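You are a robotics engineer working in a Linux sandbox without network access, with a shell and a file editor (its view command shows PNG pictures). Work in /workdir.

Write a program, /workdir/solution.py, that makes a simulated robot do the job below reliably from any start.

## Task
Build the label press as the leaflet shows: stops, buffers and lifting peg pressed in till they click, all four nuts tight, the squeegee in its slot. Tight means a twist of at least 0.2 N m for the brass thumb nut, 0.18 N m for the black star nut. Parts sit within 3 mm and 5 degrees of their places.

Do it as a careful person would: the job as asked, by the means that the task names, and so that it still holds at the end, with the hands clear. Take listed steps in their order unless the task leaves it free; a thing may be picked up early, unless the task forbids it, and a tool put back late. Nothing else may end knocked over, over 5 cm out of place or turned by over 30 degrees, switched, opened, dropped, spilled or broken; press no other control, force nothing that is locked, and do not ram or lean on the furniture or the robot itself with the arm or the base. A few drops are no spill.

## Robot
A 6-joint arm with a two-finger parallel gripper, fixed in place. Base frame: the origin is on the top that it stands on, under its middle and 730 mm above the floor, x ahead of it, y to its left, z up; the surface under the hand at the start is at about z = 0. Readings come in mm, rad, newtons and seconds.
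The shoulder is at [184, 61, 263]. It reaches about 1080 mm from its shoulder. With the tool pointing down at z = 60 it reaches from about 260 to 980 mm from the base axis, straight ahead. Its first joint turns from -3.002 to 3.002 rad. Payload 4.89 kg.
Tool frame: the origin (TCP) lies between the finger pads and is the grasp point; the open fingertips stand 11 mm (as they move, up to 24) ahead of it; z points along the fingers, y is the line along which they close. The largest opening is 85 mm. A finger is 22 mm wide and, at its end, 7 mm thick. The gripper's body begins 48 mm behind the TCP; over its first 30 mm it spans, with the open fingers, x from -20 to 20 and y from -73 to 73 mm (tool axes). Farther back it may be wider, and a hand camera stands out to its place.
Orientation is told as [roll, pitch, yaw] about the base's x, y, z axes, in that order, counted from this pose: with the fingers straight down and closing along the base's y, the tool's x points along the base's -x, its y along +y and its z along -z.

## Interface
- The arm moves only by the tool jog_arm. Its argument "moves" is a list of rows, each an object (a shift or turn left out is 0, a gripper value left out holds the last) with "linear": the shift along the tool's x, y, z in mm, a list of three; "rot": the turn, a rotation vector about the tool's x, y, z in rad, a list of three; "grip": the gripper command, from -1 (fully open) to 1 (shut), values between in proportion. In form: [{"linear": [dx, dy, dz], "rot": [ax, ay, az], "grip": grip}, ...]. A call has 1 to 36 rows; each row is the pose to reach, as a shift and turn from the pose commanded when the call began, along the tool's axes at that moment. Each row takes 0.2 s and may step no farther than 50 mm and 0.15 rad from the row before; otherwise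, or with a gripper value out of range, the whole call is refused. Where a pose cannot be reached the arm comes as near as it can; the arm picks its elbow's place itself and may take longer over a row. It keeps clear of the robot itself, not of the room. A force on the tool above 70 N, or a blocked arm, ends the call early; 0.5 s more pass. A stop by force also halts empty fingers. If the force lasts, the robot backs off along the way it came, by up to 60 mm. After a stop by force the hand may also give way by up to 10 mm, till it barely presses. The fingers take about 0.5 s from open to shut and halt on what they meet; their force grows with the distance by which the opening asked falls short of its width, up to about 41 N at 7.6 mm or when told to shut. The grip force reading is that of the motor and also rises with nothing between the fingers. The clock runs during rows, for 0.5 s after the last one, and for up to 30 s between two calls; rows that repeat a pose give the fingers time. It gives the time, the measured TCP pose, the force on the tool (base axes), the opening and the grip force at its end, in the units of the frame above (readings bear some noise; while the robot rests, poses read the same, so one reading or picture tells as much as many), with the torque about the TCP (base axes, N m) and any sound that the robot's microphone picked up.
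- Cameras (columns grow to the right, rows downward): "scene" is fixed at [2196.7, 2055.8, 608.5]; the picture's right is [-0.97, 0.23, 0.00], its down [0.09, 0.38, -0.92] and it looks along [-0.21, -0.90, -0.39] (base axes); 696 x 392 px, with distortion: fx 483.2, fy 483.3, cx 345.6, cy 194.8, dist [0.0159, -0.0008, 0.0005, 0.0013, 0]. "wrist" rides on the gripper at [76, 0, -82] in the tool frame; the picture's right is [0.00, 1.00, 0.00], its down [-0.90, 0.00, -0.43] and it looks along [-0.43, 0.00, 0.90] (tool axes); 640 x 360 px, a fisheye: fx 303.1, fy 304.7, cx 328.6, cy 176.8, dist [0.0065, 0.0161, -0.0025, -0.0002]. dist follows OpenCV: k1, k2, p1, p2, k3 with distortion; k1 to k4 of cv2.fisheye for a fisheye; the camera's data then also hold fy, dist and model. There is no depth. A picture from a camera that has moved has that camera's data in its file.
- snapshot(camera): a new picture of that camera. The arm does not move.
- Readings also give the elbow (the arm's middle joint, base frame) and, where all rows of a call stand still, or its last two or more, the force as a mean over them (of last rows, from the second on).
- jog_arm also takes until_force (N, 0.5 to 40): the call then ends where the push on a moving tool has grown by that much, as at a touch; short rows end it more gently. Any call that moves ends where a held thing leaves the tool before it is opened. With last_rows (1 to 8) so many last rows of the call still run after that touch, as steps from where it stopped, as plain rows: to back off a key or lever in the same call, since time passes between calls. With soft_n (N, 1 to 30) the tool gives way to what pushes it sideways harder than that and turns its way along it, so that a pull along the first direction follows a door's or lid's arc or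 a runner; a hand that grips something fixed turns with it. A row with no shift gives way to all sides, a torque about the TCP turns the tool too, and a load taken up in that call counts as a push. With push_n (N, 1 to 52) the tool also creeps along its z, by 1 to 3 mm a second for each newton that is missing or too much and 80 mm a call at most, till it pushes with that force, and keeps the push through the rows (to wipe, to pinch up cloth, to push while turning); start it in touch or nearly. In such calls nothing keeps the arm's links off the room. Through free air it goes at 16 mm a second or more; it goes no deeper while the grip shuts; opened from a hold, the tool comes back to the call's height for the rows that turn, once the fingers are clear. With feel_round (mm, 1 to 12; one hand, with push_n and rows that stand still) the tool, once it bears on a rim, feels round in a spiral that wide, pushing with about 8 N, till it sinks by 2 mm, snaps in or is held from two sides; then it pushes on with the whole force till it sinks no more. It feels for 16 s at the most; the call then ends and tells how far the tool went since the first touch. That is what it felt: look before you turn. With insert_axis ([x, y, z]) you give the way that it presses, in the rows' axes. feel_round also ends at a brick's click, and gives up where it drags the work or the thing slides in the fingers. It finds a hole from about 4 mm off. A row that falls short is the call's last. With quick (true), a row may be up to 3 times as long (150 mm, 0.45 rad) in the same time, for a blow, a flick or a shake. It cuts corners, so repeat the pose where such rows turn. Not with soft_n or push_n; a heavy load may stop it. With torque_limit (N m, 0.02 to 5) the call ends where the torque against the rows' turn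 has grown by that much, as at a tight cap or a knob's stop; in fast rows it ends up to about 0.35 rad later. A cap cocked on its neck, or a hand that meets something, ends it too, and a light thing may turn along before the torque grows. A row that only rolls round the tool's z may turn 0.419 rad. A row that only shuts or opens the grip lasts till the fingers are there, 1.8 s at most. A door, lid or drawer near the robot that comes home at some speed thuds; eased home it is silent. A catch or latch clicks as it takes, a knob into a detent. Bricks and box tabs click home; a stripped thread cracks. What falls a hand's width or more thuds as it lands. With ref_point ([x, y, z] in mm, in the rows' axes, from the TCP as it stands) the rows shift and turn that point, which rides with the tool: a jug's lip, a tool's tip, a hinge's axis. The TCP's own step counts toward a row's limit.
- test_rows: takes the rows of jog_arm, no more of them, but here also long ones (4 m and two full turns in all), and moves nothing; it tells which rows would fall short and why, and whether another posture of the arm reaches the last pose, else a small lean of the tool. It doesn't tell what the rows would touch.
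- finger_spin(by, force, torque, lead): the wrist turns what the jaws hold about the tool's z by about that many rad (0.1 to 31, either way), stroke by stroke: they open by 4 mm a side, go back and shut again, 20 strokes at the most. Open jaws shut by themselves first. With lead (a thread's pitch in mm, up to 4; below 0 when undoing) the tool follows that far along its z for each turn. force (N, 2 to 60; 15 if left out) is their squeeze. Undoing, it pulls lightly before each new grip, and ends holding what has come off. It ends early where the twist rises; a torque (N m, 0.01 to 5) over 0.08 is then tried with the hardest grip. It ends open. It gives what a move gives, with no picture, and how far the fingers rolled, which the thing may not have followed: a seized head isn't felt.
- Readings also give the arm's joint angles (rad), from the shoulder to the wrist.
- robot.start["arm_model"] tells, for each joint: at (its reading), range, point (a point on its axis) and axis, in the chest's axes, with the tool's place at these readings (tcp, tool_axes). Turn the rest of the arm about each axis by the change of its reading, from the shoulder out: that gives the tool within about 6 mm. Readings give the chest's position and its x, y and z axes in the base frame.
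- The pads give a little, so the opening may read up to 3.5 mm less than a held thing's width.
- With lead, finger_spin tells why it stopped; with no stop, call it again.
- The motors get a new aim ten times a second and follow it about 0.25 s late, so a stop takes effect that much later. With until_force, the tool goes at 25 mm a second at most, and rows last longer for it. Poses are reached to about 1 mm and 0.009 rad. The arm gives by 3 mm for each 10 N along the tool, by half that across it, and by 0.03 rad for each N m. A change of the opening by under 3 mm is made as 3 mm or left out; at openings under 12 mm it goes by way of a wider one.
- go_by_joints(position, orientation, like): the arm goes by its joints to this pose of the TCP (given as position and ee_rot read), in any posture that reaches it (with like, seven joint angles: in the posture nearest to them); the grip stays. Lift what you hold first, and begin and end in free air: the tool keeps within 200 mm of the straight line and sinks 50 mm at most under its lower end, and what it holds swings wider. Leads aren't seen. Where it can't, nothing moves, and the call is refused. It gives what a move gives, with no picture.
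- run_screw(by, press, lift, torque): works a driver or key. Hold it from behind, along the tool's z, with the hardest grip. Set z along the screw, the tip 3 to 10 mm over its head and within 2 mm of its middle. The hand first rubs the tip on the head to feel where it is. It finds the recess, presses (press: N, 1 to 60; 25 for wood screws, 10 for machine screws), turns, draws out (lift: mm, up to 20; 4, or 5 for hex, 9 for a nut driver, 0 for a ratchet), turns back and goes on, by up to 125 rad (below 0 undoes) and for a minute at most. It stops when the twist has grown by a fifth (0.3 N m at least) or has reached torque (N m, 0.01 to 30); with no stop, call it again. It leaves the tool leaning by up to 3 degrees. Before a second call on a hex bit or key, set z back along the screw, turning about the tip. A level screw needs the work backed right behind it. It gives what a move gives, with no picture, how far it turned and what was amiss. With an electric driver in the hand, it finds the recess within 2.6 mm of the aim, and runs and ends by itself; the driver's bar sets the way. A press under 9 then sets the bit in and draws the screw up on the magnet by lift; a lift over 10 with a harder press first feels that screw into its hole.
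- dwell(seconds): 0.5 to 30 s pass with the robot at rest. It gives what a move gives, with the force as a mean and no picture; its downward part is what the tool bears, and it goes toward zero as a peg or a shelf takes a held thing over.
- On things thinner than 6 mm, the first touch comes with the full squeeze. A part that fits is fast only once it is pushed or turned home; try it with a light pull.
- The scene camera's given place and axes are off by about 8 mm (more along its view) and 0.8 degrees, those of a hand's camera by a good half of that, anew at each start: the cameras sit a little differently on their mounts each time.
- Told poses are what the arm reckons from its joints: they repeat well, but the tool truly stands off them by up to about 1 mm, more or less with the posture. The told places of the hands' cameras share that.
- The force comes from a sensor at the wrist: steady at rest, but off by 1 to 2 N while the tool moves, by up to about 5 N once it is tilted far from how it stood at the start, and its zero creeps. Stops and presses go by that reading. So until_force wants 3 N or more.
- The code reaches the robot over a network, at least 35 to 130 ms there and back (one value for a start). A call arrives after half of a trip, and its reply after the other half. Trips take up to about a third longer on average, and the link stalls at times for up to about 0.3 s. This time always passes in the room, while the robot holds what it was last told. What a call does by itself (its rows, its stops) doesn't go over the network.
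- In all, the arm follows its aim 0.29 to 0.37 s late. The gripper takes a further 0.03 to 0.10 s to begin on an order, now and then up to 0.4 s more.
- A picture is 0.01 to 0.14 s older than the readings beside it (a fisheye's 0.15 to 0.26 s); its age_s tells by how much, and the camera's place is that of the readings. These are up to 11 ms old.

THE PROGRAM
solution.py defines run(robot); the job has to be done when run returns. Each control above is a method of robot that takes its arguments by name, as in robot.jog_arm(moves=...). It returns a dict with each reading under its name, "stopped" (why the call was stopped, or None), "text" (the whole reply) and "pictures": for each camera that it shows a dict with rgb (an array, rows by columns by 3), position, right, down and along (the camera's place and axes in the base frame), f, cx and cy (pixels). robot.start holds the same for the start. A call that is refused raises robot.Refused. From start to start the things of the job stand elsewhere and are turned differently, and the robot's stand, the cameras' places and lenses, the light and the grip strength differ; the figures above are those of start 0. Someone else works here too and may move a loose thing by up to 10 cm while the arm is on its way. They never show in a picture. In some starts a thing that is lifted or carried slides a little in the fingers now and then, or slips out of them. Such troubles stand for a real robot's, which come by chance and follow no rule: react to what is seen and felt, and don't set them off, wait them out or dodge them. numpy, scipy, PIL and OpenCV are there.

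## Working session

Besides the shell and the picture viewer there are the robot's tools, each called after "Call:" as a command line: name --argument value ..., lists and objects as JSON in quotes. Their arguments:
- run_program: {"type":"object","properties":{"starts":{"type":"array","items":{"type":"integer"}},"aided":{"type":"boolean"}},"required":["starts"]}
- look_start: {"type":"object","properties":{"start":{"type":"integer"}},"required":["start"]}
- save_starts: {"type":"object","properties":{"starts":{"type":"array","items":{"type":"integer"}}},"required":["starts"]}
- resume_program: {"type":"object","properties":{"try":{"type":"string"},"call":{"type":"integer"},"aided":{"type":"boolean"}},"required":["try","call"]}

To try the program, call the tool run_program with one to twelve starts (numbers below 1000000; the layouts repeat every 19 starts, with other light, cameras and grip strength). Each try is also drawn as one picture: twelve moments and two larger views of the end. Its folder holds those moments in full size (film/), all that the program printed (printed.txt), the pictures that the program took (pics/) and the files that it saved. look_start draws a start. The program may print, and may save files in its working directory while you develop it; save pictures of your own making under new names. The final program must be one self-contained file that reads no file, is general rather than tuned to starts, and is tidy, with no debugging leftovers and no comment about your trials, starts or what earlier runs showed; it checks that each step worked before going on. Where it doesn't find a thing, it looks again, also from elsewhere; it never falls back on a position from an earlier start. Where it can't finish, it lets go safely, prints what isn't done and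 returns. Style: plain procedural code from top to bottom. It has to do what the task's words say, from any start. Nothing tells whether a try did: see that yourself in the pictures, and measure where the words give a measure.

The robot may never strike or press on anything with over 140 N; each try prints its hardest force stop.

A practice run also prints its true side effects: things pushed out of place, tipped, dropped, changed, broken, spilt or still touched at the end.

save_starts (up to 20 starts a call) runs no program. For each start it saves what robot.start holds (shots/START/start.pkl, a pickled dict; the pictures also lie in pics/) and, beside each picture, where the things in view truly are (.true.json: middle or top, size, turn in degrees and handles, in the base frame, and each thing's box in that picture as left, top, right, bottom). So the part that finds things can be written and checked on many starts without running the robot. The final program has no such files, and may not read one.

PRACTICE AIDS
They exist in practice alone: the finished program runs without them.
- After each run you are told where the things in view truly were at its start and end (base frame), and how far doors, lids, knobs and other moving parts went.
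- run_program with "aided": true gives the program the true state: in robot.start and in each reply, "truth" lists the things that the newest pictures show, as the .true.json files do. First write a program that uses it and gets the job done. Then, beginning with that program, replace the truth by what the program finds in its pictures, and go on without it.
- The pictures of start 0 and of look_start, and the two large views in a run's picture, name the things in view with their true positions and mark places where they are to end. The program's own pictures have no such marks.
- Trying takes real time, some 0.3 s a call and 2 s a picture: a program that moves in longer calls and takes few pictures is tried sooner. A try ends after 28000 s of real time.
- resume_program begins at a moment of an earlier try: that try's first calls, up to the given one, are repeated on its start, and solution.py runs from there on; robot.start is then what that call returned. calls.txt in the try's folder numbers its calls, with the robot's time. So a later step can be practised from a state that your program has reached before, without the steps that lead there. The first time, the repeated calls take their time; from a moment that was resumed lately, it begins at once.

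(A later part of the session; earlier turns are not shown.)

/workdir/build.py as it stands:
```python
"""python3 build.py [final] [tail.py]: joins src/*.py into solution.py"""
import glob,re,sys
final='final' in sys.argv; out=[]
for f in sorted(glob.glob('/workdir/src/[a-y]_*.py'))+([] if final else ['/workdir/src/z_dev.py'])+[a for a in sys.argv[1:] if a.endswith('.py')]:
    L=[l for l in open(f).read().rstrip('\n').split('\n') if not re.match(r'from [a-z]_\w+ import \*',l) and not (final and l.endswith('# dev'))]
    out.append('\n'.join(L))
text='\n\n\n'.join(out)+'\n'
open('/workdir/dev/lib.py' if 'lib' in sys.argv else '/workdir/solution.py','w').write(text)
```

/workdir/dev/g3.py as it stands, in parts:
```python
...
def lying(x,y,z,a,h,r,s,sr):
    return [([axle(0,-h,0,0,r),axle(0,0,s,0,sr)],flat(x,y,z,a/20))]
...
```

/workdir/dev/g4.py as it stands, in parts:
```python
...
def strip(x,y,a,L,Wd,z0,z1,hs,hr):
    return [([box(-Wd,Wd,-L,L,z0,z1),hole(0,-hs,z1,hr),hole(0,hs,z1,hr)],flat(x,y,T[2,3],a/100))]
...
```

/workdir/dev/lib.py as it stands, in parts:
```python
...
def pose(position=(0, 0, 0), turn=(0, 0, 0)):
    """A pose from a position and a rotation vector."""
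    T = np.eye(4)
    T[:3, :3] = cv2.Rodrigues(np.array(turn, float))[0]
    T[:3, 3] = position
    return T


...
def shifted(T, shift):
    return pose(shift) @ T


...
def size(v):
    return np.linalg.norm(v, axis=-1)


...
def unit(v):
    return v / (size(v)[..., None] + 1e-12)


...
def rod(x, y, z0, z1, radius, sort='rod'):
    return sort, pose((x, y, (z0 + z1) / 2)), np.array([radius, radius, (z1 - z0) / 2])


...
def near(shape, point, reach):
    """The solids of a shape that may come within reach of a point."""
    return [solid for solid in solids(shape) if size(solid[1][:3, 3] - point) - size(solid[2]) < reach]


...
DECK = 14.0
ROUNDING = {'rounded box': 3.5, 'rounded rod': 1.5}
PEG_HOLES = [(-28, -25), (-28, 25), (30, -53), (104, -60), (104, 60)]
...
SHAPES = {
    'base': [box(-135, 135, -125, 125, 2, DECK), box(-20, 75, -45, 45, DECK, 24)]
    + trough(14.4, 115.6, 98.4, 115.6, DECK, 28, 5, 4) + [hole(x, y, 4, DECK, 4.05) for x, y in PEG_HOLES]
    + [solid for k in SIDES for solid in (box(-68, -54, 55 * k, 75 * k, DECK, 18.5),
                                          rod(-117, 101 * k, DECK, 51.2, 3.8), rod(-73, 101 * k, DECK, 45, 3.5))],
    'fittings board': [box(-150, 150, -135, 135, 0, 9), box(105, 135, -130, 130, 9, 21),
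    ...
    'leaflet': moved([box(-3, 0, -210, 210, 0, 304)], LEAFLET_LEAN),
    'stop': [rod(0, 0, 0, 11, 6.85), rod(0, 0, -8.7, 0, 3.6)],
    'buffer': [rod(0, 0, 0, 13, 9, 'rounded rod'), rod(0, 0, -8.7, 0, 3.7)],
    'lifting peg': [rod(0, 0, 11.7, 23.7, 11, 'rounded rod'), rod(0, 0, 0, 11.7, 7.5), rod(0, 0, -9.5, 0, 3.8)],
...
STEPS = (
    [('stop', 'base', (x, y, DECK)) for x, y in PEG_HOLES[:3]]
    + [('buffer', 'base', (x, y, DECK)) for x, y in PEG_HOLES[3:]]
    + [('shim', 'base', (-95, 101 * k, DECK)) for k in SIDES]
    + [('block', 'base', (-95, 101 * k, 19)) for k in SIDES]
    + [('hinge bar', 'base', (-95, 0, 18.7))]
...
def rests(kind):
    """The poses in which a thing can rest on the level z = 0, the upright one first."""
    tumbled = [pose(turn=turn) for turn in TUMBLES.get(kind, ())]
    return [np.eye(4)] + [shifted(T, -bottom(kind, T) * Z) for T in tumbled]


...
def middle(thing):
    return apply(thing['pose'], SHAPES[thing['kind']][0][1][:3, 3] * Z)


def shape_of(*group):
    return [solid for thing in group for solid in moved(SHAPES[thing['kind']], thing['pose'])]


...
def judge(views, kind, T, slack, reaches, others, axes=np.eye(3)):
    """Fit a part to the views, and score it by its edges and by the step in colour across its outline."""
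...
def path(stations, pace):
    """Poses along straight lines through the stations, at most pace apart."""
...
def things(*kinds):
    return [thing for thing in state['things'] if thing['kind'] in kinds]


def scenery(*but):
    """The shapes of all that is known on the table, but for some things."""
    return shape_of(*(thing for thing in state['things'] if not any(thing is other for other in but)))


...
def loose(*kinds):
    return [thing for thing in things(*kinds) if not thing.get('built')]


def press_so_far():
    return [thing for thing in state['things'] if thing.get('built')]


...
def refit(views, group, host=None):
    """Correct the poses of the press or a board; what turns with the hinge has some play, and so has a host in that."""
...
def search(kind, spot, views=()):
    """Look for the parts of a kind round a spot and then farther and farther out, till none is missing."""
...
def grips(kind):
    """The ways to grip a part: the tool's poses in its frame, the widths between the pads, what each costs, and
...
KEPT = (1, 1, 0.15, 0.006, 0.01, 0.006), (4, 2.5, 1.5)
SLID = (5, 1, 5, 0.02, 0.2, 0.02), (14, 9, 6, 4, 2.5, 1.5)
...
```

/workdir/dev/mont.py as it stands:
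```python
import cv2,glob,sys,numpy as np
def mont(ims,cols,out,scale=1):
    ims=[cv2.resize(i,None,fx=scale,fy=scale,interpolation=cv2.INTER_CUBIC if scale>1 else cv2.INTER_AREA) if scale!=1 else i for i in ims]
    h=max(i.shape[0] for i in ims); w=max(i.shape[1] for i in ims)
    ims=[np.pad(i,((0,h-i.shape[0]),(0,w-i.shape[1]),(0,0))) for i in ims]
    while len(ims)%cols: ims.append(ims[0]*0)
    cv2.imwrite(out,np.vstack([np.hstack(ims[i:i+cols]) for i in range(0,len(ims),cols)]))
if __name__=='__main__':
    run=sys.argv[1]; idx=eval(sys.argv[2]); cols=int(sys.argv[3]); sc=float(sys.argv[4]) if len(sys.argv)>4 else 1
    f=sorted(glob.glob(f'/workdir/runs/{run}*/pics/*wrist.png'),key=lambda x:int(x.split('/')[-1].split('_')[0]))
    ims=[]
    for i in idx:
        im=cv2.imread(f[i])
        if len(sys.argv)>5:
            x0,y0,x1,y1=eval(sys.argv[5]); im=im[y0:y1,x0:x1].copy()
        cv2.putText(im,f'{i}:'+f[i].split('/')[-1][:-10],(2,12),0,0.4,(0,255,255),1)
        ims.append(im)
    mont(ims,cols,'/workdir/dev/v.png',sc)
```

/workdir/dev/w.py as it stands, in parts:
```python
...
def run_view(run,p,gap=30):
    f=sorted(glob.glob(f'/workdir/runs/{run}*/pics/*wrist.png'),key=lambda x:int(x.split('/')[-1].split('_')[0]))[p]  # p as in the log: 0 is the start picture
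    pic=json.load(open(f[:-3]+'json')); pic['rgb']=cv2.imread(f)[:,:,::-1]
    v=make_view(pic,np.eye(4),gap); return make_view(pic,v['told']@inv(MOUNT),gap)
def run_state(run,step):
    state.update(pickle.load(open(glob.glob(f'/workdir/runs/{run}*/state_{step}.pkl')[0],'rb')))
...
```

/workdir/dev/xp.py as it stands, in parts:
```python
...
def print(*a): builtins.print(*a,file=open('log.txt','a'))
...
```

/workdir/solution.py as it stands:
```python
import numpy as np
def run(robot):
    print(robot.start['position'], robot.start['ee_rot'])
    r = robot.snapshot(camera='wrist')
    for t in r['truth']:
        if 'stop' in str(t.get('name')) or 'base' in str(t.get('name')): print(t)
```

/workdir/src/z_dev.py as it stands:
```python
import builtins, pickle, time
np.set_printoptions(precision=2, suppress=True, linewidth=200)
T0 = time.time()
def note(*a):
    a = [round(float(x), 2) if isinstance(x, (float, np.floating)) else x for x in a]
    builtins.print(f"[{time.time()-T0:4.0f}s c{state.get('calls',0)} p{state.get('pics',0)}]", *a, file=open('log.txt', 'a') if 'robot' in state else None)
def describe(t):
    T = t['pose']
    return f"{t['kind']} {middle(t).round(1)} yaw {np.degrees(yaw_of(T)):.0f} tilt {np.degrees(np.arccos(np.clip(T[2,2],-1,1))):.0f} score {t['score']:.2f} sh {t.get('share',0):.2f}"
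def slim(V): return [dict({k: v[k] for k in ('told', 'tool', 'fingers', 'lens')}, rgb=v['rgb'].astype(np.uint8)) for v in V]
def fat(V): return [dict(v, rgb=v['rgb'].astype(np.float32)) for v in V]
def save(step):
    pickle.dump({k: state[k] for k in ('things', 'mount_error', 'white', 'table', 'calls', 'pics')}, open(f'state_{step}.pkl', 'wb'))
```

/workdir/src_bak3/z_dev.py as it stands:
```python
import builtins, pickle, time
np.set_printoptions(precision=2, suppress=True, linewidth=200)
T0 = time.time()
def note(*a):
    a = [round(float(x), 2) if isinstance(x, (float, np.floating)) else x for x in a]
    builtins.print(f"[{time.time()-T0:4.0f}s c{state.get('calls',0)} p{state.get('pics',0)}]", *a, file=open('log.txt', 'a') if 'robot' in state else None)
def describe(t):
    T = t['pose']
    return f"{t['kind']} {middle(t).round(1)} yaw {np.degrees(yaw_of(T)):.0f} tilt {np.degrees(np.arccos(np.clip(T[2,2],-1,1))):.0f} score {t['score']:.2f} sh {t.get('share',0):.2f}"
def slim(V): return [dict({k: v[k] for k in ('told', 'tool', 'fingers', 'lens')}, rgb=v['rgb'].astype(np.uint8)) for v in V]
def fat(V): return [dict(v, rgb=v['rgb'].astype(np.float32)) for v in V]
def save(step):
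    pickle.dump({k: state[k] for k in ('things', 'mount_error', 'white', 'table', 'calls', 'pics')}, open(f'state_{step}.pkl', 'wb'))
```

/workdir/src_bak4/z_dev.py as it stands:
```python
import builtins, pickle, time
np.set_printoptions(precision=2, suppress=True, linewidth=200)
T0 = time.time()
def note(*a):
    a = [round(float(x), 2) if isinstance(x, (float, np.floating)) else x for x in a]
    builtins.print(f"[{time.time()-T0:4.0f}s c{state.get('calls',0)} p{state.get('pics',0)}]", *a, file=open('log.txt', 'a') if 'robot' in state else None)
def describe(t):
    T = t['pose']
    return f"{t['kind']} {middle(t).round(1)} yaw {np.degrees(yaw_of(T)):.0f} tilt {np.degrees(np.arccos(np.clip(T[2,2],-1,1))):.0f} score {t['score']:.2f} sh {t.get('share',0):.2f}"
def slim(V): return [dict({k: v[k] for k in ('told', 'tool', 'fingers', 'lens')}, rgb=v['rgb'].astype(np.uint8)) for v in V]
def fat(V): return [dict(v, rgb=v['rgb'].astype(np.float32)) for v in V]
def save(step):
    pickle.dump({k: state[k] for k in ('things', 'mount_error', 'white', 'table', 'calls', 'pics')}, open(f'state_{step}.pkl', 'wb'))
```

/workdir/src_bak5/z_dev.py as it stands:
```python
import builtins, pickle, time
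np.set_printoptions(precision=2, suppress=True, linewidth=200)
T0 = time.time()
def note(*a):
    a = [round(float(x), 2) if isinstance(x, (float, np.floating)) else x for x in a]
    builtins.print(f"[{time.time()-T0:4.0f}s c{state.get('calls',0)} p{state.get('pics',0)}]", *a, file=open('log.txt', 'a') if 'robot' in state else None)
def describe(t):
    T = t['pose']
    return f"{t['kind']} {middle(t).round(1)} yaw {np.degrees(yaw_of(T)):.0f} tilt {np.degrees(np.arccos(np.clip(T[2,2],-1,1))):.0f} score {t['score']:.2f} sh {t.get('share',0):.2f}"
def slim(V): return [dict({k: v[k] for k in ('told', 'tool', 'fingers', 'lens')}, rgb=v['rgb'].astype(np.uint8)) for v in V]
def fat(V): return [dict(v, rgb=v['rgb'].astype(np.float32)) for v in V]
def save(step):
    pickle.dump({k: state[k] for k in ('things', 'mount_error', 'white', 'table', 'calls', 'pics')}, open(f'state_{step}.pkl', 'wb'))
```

View /workdir/dev/v.png

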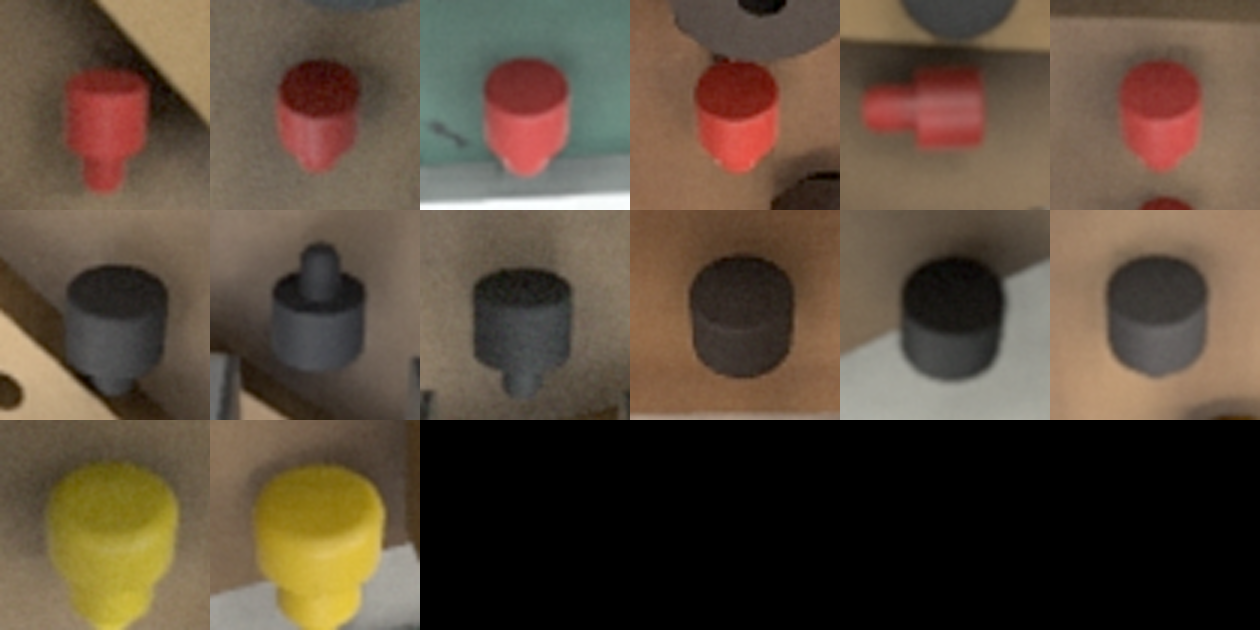

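```bash
cd /workdir; cat > dev/t3.py <<'E'
import sys; sys.argv.append('nobuild'); sys.path.insert(0,'/workdir/dev')
from w import *
import re,os,lib
cases=[]
for f in sorted(glob.glob('/workdir/runs/0[56]*_start*/log.txt')):
    run=f.split('/')[-2]
    if not os.path.exists(f'/workdir/runs/{run}/state_0.pkl') or run<'054': continue
    L=open(f).read().split('\n'); step=0; gap=13.7; isgoal=False
    for i,l in enumerate(L):
        m=re.search(r"STEP (\d+)",l)
        if m: step=int(m[1])
        m=re.search(r"gap ([\d.]+)",l)
        if m: gap=float(m[1]); fresh=True
        if step<5 and 'refit base' in l and 'gap' in L[i-1]:
            p=int(re.search(r"p(\d+)\]",l)[1])
            nxt=[x for x in L[i+1:i+6] if 'fit_in 0' in x]
            cases.append((run,step,p,gap,'slid' in L[i+1], re.search(r'left ([-\d.]+)',nxt[0])[1] if nxt else None))
print(len(cases))
ROUNDING['nosed rod']=2.5; ROUNDING['ball rod']=3.3
var={'now':('rod',8.7,0),'r1.5':('rounded rod',8.7,0),'r2.5':('nosed rod',8.7,0),'r2.5L9':('nosed rod',9,0.15),'r3.3L9':('ball rod',9,0.15)}
out=[]
lib.note=lambda *a:None
for run,step,p,gap,was,left in cases:
    run_state(run,step); v=run_view(run,p,gap); kind,_,place=STEPS[step]
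    base=things('base')[0]; T=base['pose']@pose(place); T=shifted(T,22.7*Z)
    refit([v],press_so_far())
    others=near(shape_of(*press_so_far()),T[:3,3],160); axes=v['tool'][:3,:3]
    row=[]
    for name,(sort,ln,dr) in var.items():
        SHAPES[kind][1]=rod(0,0,-ln,0,(3.6 if kind=='stop' else 3.7)+dr,sort)
        k,s=(judge([v],kind,T,*lim,others,axes) for lim in (KEPT,SLID))
        row.append((k['share'],s['share'],size(s['pose'][:3,3]-T[:3,3]),size(k['pose'][:3,3]-T[:3,3])))
    out.append((run,step,kind,was,left,np.array(row)))
pickle.dump(out,open('/workdir/dev/t3.pkl','wb'))
for kind in ('stop','buffer'):
    A=np.array([o[5] for o in out if o[2]==kind]); print(kind,len(A))
    for j,name in enumerate(var): print(name,'kept %.3f slid %.3f  n_slid %d  slidshift %.2f keptshift %.2f'%(A[:,j,0].mean(),A[:,j,1].mean(),(A[:,j,1]>A[:,j,0]+0.28).sum(),np.median(A[:,j,2]),np.median(A[:,j,3])))
for o in out:
    if o[3] or (o[5][:,1]>o[5][:,0]+0.28).any(): print(o[:5],np.round(o[5][:,:3],2).tolist())
E
time python3 dev/t3.py
```

```text
98
stop 60
now kept 0.694 slid 0.787  n_slid 4  slidshift 1.98 keptshift 0.75
r1.5 kept 0.782 slid 0.848  n_slid 3  slidshift 1.35 keptshift 0.70
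r2.5 kept 0.727 slid 0.848  n_slid 4  slidshift 1.19 keptshift 0.73
r2.5L9 kept 0.776 slid 0.854  n_slid 4  slidshift 1.28 keptshift 0.70
r3.3L9 kept 0.726 slid 0.849  n_slid 5  slidshift 1.19 keptshift 0.71
buffer 38
now kept 0.893 slid 0.945  n_slid 1  slidshift 1.23 keptshift 0.76
r1.5 kept 0.906 slid 0.952  n_slid 1  slidshift 1.11 keptshift 0.76
r2.5 kept 0.907 slid 0.953  n_slid 1  slidshift 1.23 keptshift 0.77
r2.5L9 kept 0.907 slid 0.953  n_slid 1  slidshift 1.11 keptshift 0.76
r3.3L9 kept 0.908 slid 0.951  n_slid 1  slidshift 1.17 keptshift 0.76
('058_start134', 3, 'buffer', False, '0.49') [[0.64, 1.0, 2.61], [0.64, 1.0, 2.61], [0.64, 1.0, 2.61], [0.64, 1.0, 2.61], [0.64, 1.0, 2.61]]
('061_start210', 2, 'stop', False, '1.6') [[0.68, 1.0, 2.83], [0.68, 1.0, 2.83], [0.68, 1.0, 2.83], [0.68, 1.0, 2.83], [0.68, 1.0, 2.83]]
('062_start213', 0, 'stop', False, '0.99') [[0.58, 0.77, 2.38], [0.6, 0.87, 2.2], [0.5, 0.84, 1.93], [0.55, 0.87, 2.14], [0.51, 0.84, 1.92]]
('062_start218', 1, 'stop', False, '1.09') [[0.63, 0.73, 2.58], [0.77, 0.73, 0.91], [0.48, 0.72, 0.6], [0.7, 0.75, 0.58], [0.49, 0.8, 0.98]]
('062_start230', 0, 'stop', False, '3.99') [[0.63, 0.92, 2.69], [0.63, 0.92, 2.69], [0.63, 0.92, 2.69], [0.63, 0.92, 2.69], [0.63, 0.92, 2.69]]
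('062_start230', 2, 'stop', True, '7.14') [[0.26, 0.77, 2.58], [0.53, 0.76, 2.06], [0.64, 0.7, 0.93], [0.46, 0.76, 1.9], [0.64, 0.7, 0.85]]
('063_start217', 1, 'stop', False, '0.83') [[0.82, 0.78, 1.95], [0.85, 0.94, 0.74], [0.63, 0.93, 0.36], [0.84, 0.97, 0.55], [0.66, 0.97, 0.34]]
('063_start249', 2, 'stop', True, '6.09') [[0.4, 0.77, 2.89], [0.51, 0.83, 2.06], [0.76, 0.79, 1.39], [0.56, 0.83, 1.95], [0.73, 0.79, 1.41]]
real	0m17.165s
user	0m17.033s
sys	0m0.235s
```

```bash
cd /workdir; cat > dev/t4.py <<'E'
import sys; sys.argv.append('nobuild'); sys.path.insert(0,'/workdir/dev')
from w import *
import re,os
for f in sorted(glob.glob('/workdir/runs/0[4-6]*_start*/log.txt')):
    run=f.split('/')[-2]
    if run<'046' or run.startswith('064'): continue
    L=open(f).read().split('\n'); step=0
    for i,l in enumerate(L):
        m=re.search(r"STEP (\d+) \('([a-z ]+)'",l)
        if m: step=int(m[1]); kind=m[2]
        m=re.search(r"p(\d+)\]\s+slid \[([^\]]*)\] ([\d.]+) ([\d.]+)",l)
        if m:
            try: v=run_view(run,int(m[1]))
            except Exception as e: continue
            d=np.array([float(x) for x in m[2].split()]); R=v['tool'][:3,:3]
            dt=d@R; sight=unit(np.array([-76.5,0,82.5+22])); vis=dt[0]*sight[2]-dt[2]*sight[0]
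            nxt=[re.sub(r'\[.*?\]','',x).strip()[:38] for x in L[i+1:i+9] if 'fit_in' in x or 'MISHAP' in x or 'stud' in x or 'spin' in x]
            print(run[:3],run[9:],step,kind,np.round(dt,1),'vis %.1f'%vis,m[3],m[4],nxt[:2])
E
python3 dev/t4.py
```

```text
048 97 7 block [-1.2  0.5  4.6] vis 1.7 0.27 0.98 ['fit_in 0 (0, 0) left -0.43 depth -0.7']
049 115 2 stop [-1.8  0.6  1.3] vis -0.7 0.64 0.96 ['fit_in 0 (0, 0) left -0.46 depth -0.7']
049 116 2 stop [-1.2  0.1  1.3] vis -0.2 0.58 0.87 ['fit_in 0 (0, 0) left 7.27 depth -0.7']
049 116 6 shim [-0.5  0.4  2.7] vis 1.2 0.53 0.82 ['fit_in 0 (0, 0) left 2.49 depth 2.58']
049 154 2 stop [-1.9  0.1  1.9] vis -0.4 0.45 0.79 ['fit_in 0 (0, 0) left 6.59 depth -0.7']
049 154 5 shim [-1.1  1.   3.6] vis 1.3 0.49 0.98 ['fit_in 0 (0, 0) left 1.75 depth 1.83']
049 154 7 block [0.3 1.  2.8] vis 2.0 0.39 0.99 ['fit_in 0 (0, 0) left -0.03 depth -0.7']
049 154 15 strip [-0.1 -0.5  2.3] vis 1.3 0.59 0.91 ['fit_in 1 (0, 0) left 0.72 depth -0.53']
049 195 2 stop [-1.6  0.3  1.4] vis -0.5 0.64 0.93 ['fit_in 0 (0, 0) left 3.67 depth 4.03']
050 101 4 buffer [-1.4  0.8 -0.7] vis -1.6 0.19 1.0 ['fit_in 0 (0, 0) left 4.62 depth 4.65']
050 102 14 screen [0.1 0.9 6.1] vis 3.7 0.47 0.94 ['fit_in 0 (0, 0) left -0.23 depth -0.7']
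050 103 10 keeper [-0.2 -0.3  3.4] vis 1.8 0.46 0.85 ['fit_in 0 (0, 0) left -0.53 depth -0.7']
050 103 12 thumb nut [ 5.4  0.  -0.9] vis 3.8 0.18 0.9 ['stud felt 1.75', 'fit_in 0 (0, 0) left 6.91 depth 6.5']
052 106 19 squeegee [ 0.7  0.5 -0.3] vis 0.4 0.55 0.84 ['fit_in 0 (0, 0) left 0.19 depth -0.7']
052 127 15 strip [1.  1.6 0.8] vis 1.3 0.31 0.94 ['fit_in 0 (0, 0) left -0.31 depth -0.7']
058 132 14 screen [-0.9  0.4  6.4] vis 3.0 0.32 0.99 ['fit_in 0 (0, 0) left 0.01 depth -0.7']
058 132 15 strip [0.2 0.6 1.7] vis 1.2 0.46 0.91 ['fit_in 0 (0, 0) left -0.01 depth -0.7']
061 211 11 keeper [-1.8  0.6  3.8] vis 0.8 0.49 0.79 ['fit_in 0 (0, 0) left -0.55 depth -0.7']
061 211 18 lifting peg [-0.5  0.3  2.2] vis 0.9 0.44 0.76 ['fit_in 0 (0, 0) left 7.57 depth -0.7']
062 230 2 stop [-1.3  0.5  1.4] vis -0.2 0.38 0.71 ['fit_in 0 (0, 0) left 7.14 depth -0.7']
063 226 7 block [-1.5  0.5  2.4] vis 0.2 0.55 0.94 ['fit_in 0 (0, 0) left 0.3 depth 0.4']
063 249 2 stop [-2.   0.8  2.2] vis -0.3 0.39 0.76 ['fit_in 0 (0, 0) left 6.09 depth -0.7', 'MISHAP the stop is not where it was pu']
```

```bash
cd /workdir; cat > dev/t3.py <<'E'
import sys; sys.argv.append('nobuild'); sys.path.insert(0,'/workdir/dev')
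from w import *
import re,os,lib
cases=[]; lying=[]
for f in sorted(glob.glob('/workdir/runs/0[456]*_start*/log.txt')):
    run=f.split('/')[-2]
    if not os.path.exists(f'/workdir/runs/{run}/state_0.pkl') or run<'046': continue
    L=open(f).read().split('\n'); step=0; gap=13.7; isgoal=False
    for i,l in enumerate(L):
        m=re.search(r"STEP (\d+)",l)
        if m: step=int(m[1])
        m=re.search(r"gap ([\d.]+)",l)
        if m: gap=float(m[1]); fresh=True
        if step<3 and 'refit base' in l and 'gap' in L[i-1]:
            p=int(re.search(r"p(\d+)\]",l)[1])
            nxt=[x for x in L[i+1:i+6] if 'fit_in 0' in x]
            cases.append((run,step,p,gap,'slid' in L[i+1], re.search(r'left ([-\d.]+)',nxt[0])[1] if nxt else None))
        m=re.search(r"p(\d+)\]   plan (stop) \[([^\]]*)\] yaw (-?\d+) tilt 90",l)
        if m and 'measure' in L[i+1] and 'STEP' in L[i-1]:
            lying.append((run,step,int(re.search(r"p(\d+)\]",L[i+1])[1]),np.array([float(x) for x in m[3].split()])))
print(len(cases),len(lying))
var={'now':(0,8.7,3.6)}
for R in (1.5,2,2.5):
    for ln,r in ((8.7,3.6),(8.7,3.8),(8.4,3.8),(9,3.8)): var[f'R{R} L{ln} r{r}']=(R,ln,r)
out=[]; out2=[]
lib.note=lambda *a:None
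def use(R,ln,r):
    ROUNDING['pointed rod']=R; SHAPES['stop'][1]=rod(0,0,-ln,0,r,'pointed rod' if R else 'rod')
for run,step,p,gap,was,left in cases:
    try: run_state(run,step); v=run_view(run,p,gap)
    except Exception: continue
    kind,_,place=STEPS[step]
    base=things('base')[0]; T=base['pose']@pose(place); T=shifted(T,22.7*Z)
    refit([v],press_so_far())
    others=near(shape_of(*press_so_far()),T[:3,3],160); axes=v['tool'][:3,:3]
    row=[]
    for name,a in var.items():
        use(*a)
        k,s=(judge([v],kind,T,*lim,others,axes) for lim in (KEPT,SLID))
        row.append((k['share'],s['share'],size(s['pose'][:3,3]-T[:3,3]),size(k['pose'][:3,3]-T[:3,3])))
    out.append((run,step,kind,was,left,np.array(row)))
for run,step,p,c in lying:
    try: run_state(run,step); v=run_view(run,p,20)
    except Exception: continue
    part=min(loose('stop'),key=lambda t:size(middle(t)-c)); row=[]
    for name,a in var.items():
        use(*a)
        k=judge([v],'stop',part['pose'],(3,3,0.3,0.02,0.02,0.08),(6,4,2.5,1.5),near(scenery(part),middle(part),160))
        row.append((k['share'],k['contrast'],(inv(part['pose'])@k['pose'])[2,3]))
    out2.append(row)
B=np.array(out2)
for sel,nm in ((lambda o:o[1]<2,'step01'),(lambda o:o[1]==2,'step2')):
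    A=np.array([o[5] for o in out if sel(o)]); print(nm,len(A))
    for j,name in enumerate(var): print(name,'kept %.3f slid %.3f  n_slid %d big %d slidshift %.2f keptshift %.2f'%(A[:,j,0].mean(),A[:,j,1].mean(),(A[:,j,1]>A[:,j,0]+0.28).sum(),((A[:,j,1]>A[:,j,0]+0.28)&(A[:,j,2]>1.3)).sum(),np.median(A[:,j,2]),np.median(A[:,j,3])), np.round(B[:,j].mean(0),3) if nm=='step2' else '')
for o in out:
    if o[3]: print(o[:5],np.round(o[5][[0,1,5,9],:3],2).tolist())
E
time python3 dev/t3.py
```

```text
132 85
step01 88
now kept 0.708 slid 0.774  n_slid 3 big 3 slidshift 2.13 keptshift 0.75 
R1.5 L8.7 r3.6 kept 0.794 slid 0.850  n_slid 4 big 4 slidshift 1.40 keptshift 0.73 
R1.5 L8.7 r3.8 kept 0.811 slid 0.851  n_slid 5 big 5 slidshift 1.60 keptshift 0.75 
R1.5 L8.4 r3.8 kept 0.802 slid 0.861  n_slid 5 big 5 slidshift 1.42 keptshift 0.75 
R1.5 L9 r3.8 kept 0.800 slid 0.837  n_slid 4 big 4 slidshift 1.93 keptshift 0.77 
R2 L8.7 r3.6 kept 0.761 slid 0.854  n_slid 6 big 5 slidshift 1.14 keptshift 0.73 
R2 L8.7 r3.8 kept 0.805 slid 0.862  n_slid 5 big 5 slidshift 1.36 keptshift 0.74 
R2 L8.4 r3.8 kept 0.772 slid 0.865  n_slid 4 big 4 slidshift 1.19 keptshift 0.73 
R2 L9 r3.8 kept 0.812 slid 0.851  n_slid 5 big 5 slidshift 1.57 keptshift 0.75 
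R2.5 L8.7 r3.6 kept 0.700 slid 0.846  n_slid 11 big 5 slidshift 1.06 keptshift 0.72 
R2.5 L8.7 r3.8 kept 0.762 slid 0.863  n_slid 5 big 4 slidshift 1.13 keptshift 0.74 
R2.5 L8.4 r3.8 kept 0.705 slid 0.854  n_slid 12 big 6 slidshift 1.06 keptshift 0.73 
R2.5 L9 r3.8 kept 0.796 slid 0.863  n_slid 3 big 3 slidshift 1.41 keptshift 0.73 
step2 44
now kept 0.658 slid 0.789  n_slid 6 big 6 slidshift 1.98 keptshift 0.75 [0.75 0.87 0.01]
R1.5 L8.7 r3.6 kept 0.727 slid 0.812  n_slid 4 big 4 slidshift 1.71 keptshift 0.78 [ 0.82  0.89 -0.14]
R1.5 L8.7 r3.8 kept 0.710 slid 0.808  n_slid 5 big 5 slidshift 1.81 keptshift 0.77 [ 0.82  0.89 -0.09]
R1.5 L8.4 r3.8 kept 0.716 slid 0.804  n_slid 5 big 5 slidshift 1.73 keptshift 0.79 [ 0.79  0.89 -0.15]
R1.5 L9 r3.8 kept 0.689 slid 0.803  n_slid 5 big 5 slidshift 1.97 keptshift 0.77 [0.81 0.89 0.01]
R2 L8.7 r3.6 kept 0.728 slid 0.811  n_slid 3 big 3 slidshift 1.60 keptshift 0.79 [ 0.79  0.89 -0.19]
R2 L8.7 r3.8 kept 0.720 slid 0.807  n_slid 4 big 4 slidshift 1.71 keptshift 0.78 [ 0.82  0.89 -0.16]
R2 L8.4 r3.8 kept 0.719 slid 0.810  n_slid 3 big 3 slidshift 1.62 keptshift 0.78 [ 0.76  0.88 -0.18]
R2 L9 r3.8 kept 0.715 slid 0.809  n_slid 5 big 5 slidshift 1.80 keptshift 0.77 [ 0.82  0.89 -0.07]
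R2.5 L8.7 r3.6 kept 0.720 slid 0.814  n_slid 3 big 3 slidshift 1.53 keptshift 0.78 [ 0.75  0.88 -0.19]
R2.5 L8.7 r3.8 kept 0.725 slid 0.811  n_slid 3 big 3 slidshift 1.61 keptshift 0.79 [ 0.79  0.89 -0.19]
R2.5 L8.4 r3.8 kept 0.722 slid 0.813  n_slid 3 big 3 slidshift 1.54 keptshift 0.79 [ 0.72  0.88 -0.18]
R2.5 L9 r3.8 kept 0.726 slid 0.812  n_slid 3 big 3 slidshift 1.76 keptshift 0.80 [ 0.83  0.89 -0.14]
('049_start115', 2, 'stop', True, '-0.46') [[0.63, 0.96, 2.56], [0.63, 0.96, 2.56], [0.63, 0.96, 2.56], [0.63, 0.96, 2.56]]
('049_start116', 2, 'stop', True, '7.27') [[0.57, 0.84, 1.72], [0.84, 0.86, 1.01], [0.8, 0.83, 1.04], [0.83, 0.86, 1.38]]
('049_start154', 2, 'stop', True, '6.59') [[0.45, 0.81, 2.24], [0.59, 0.8, 1.97], [0.62, 0.79, 1.34], [0.71, 0.79, 0.66]]
('049_start195', 2, 'stop', True, '3.67') [[0.71, 0.89, 2.69], [0.71, 0.96, 2.69], [0.71, 0.96, 2.69], [0.71, 0.96, 2.69]]
('062_start230', 2, 'stop', True, '7.14') [[0.26, 0.77, 2.58], [0.53, 0.76, 2.06], [0.52, 0.75, 1.6], [0.64, 0.7, 0.93]]
('063_start249', 2, 'stop', True, '6.09') [[0.4, 0.77, 2.89], [0.51, 0.83, 2.06], [0.74, 0.83, 1.7], [0.76, 0.79, 1.39]]
real	0m53.105s
user	0m52.482s
sys	0m0.475s
```

```bash
cd /workdir; cp -r src src_bak6; python3 - <<'E'
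import sys; sys.path.insert(0,'/workdir/dev')
from sub import *
import inspect; print(inspect.getsource(sub))
E
python3 - <<'E'
f='/workdir/src/b_kinds.py'; s=open(f).read()
s=s.replace("ROUNDING = {'rounded box': 3.5, 'rounded rod': 1.5}","ROUNDING = {'rounded box': 3.5, 'rounded rod': 1.5, 'pointed rod': 2.5}")
s=s.replace("'stop': [rod(0, 0, 0, 11, 6.85), rod(0, 0, -8.7, 0, 3.6)],","'stop': [rod(0, 0, 0, 11, 6.85), rod(0, 0, -9, 0, 3.8, 'pointed rod')],")
s=s.replace("'buffer': [rod(0, 0, 0, 13, 9, 'rounded rod'), rod(0, 0, -8.7, 0, 3.7)],","'buffer': [rod(0, 0, 0, 13, 9, 'rounded rod'), rod(0, 0, -9, 0, 3.8, 'pointed rod')],")
open(f,'w').write(s)
E
cp dev/lib.py dev/lib_old.py; python3 build.py lib; python3 - <<'E'
import sys; sys.path.insert(0,'/workdir/dev')
import lib, lib_old, numpy as np, collections
for k in ('stop','buffer'):
    for m in (lib_old,lib):
        G,w,c,f=m.grips(k); print(k,len(G),{float(x):(int((w==x).sum()),int((f&(w==x)).sum()),round(float(c[w==x].min()),2)) for x in np.unique(w)})
        print([np.round(T[2,3],2) for T in m.rests(k)])
E
ls dev/*.py | tr '\n' ' '
```

```text
def sub(f,a,b,n=1):
    f='/workdir/src/'+f; s=open(f).read(); assert s.count(a)==n,(f,s.count(a),a); open(f,'w').write(s.replace(a,b))

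stop 4056 {7.2: (486, 486, 0.42), 13.7: (3490, 3490, 0.27), 19.7: (80, 80, 0.39)}
[np.float64(0.0), np.float64(6.85), np.float64(11.0), np.float64(7.15)]
stop 3940 {7.6: (370, 370, 0.6), 13.7: (3490, 3490, 0.27), 19.7: (80, 80, 0.39)}
[np.float64(0.0), np.float64(6.85), np.float64(11.0), np.float64(7.47)]
buffer 4058 {7.4: (416, 416, 0.43), 18.0: (3562, 3562, 0.36), 21.7: (80, 80, 0.43)}
[np.float64(0.0), np.float64(9.0), np.float64(13.0), np.float64(8.02)]
buffer 3948 {7.6: (306, 306, 0.6), 18.0: (3562, 3562, 0.36), 21.7: (80, 80, 0.43)}
[np.float64(0.0), np.float64(9.0), np.float64(13.0), np.float64(8.02)]
dev/ba1.py dev/ba2.py dev/cal.py dev/cam.py dev/d2.py dev/dv.py dev/e1.py dev/e10.py dev/e11.py dev/e2.py dev/e3.py dev/e4.py dev/e5.py dev/e6.py dev/e7.py dev/e8.py dev/e9.py dev/ed.py dev/g1.py dev/g2.py dev/g3.py dev/g4.py dev/gt.py dev/lib.py dev/lib0.py dev/lib_old.py dev/m1.py dev/m2.py dev/m3.py dev/m4.py dev/mk.py dev/mkexp.py dev/mont.py dev/mot.py dev/n1.py dev/n10.py dev/n2.py dev/n3.py dev/n4.py dev/n5.py dev/n6.py dev/n7.py dev/n8.py dev/n9.py dev/o1.py dev/o2.py dev/o3.py dev/o4.py dev/p1.py dev/p2.py dev/p3.py dev/p4.py dev/p5.py dev/p6.py dev/p7.py dev/pics.py dev/q1.py dev/q10.py dev/q11.py dev/q12.py dev/q13.py dev/q14.py dev/q15.py dev/q16.py dev/q17.py dev/q18.py dev/q19.py dev/q2.py dev/q20.py dev/q21.py dev/q22.py dev/q3.py dev/q4.py dev/q5.py dev/q6.py dev/q7.py dev/q8.py dev/q9.py dev/r1.py dev/reg.py dev/regb.py dev/s1.py dev/s2.py dev/s3.py dev/seat.py dev/seq.py dev/shapes.py dev/sol_dev_050.py dev/sol_final_059.py dev/solution_036.py dev/stats.py dev/sub.py dev/t1.py dev/t2.py dev/t3.py dev/t4.py dev/t_nut.py dev/t_probe.py dev/t_sc.py dev/t_sq.py dev/t_sq2.py dev/t_sq3.py dev/t_strip.py dev/tail.py dev/tail_survey.py dev/tl_block.py dev/truths.py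 dev/u1.py dev/u2.py dev/u3.py dev/u4.py dev/u5.py dev/u6.py dev/u7.py dev/unused.py dev/vis.py dev/w.py dev/xp.py dev/y1.py dev/y2.py dev/y3.py dev/y4.py dev/y5.py dev/y6.py dev/y7.py dev/y8.py dev/y9.py dev/z1.py dev/z2.py 
```

```bash
cd /workdir; sed -i "s/rod(0, 0, -9, 0, 3.8, 'pointed rod')/rod(0, 0, -8.7, 0, 3.8, 'pointed rod')/" src/b_kinds.py; python3 build.py lib; python3 - <<'E'
import sys; sys.path.insert(0,'/workdir/dev')
import lib, lib_old, numpy as np, collections
for k in ('stop','buffer'):
    for m in (lib_old,lib):
        G,w,c,f=m.grips(k); print(k,len(G),{float(x):(int((w==x).sum()),int((f&(w==x)).sum()),round(float(c[w==x].min()),2)) for x in np.unique(w)})
        print([np.round(T[2,3],2) for T in m.rests(k)])
E
```

```text
stop 4056 {7.2: (486, 486, 0.42), 13.7: (3490, 3490, 0.27), 19.7: (80, 80, 0.39)}
[np.float64(0.0), np.float64(6.85), np.float64(11.0), np.float64(7.15)]
stop 4060 {7.6: (490, 490, 0.43), 13.7: (3490, 3490, 0.27), 19.7: (80, 80, 0.39)}
[np.float64(0.0), np.float64(6.85), np.float64(11.0), np.float64(7.33)]
buffer 4058 {7.4: (416, 416, 0.43), 18.0: (3562, 3562, 0.36), 21.7: (80, 80, 0.43)}
[np.float64(0.0), np.float64(9.0), np.float64(13.0), np.float64(8.02)]
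buffer 4060 {7.6: (418, 418, 0.43), 18.0: (3562, 3562, 0.36), 21.7: (80, 80, 0.43)}
[np.float64(0.0), np.float64(9.0), np.float64(13.0), np.float64(8.02)]
```

```bash
cd /workdir; python3 build.py; wc -l solution.py
```

```text
1681 solution.py
```

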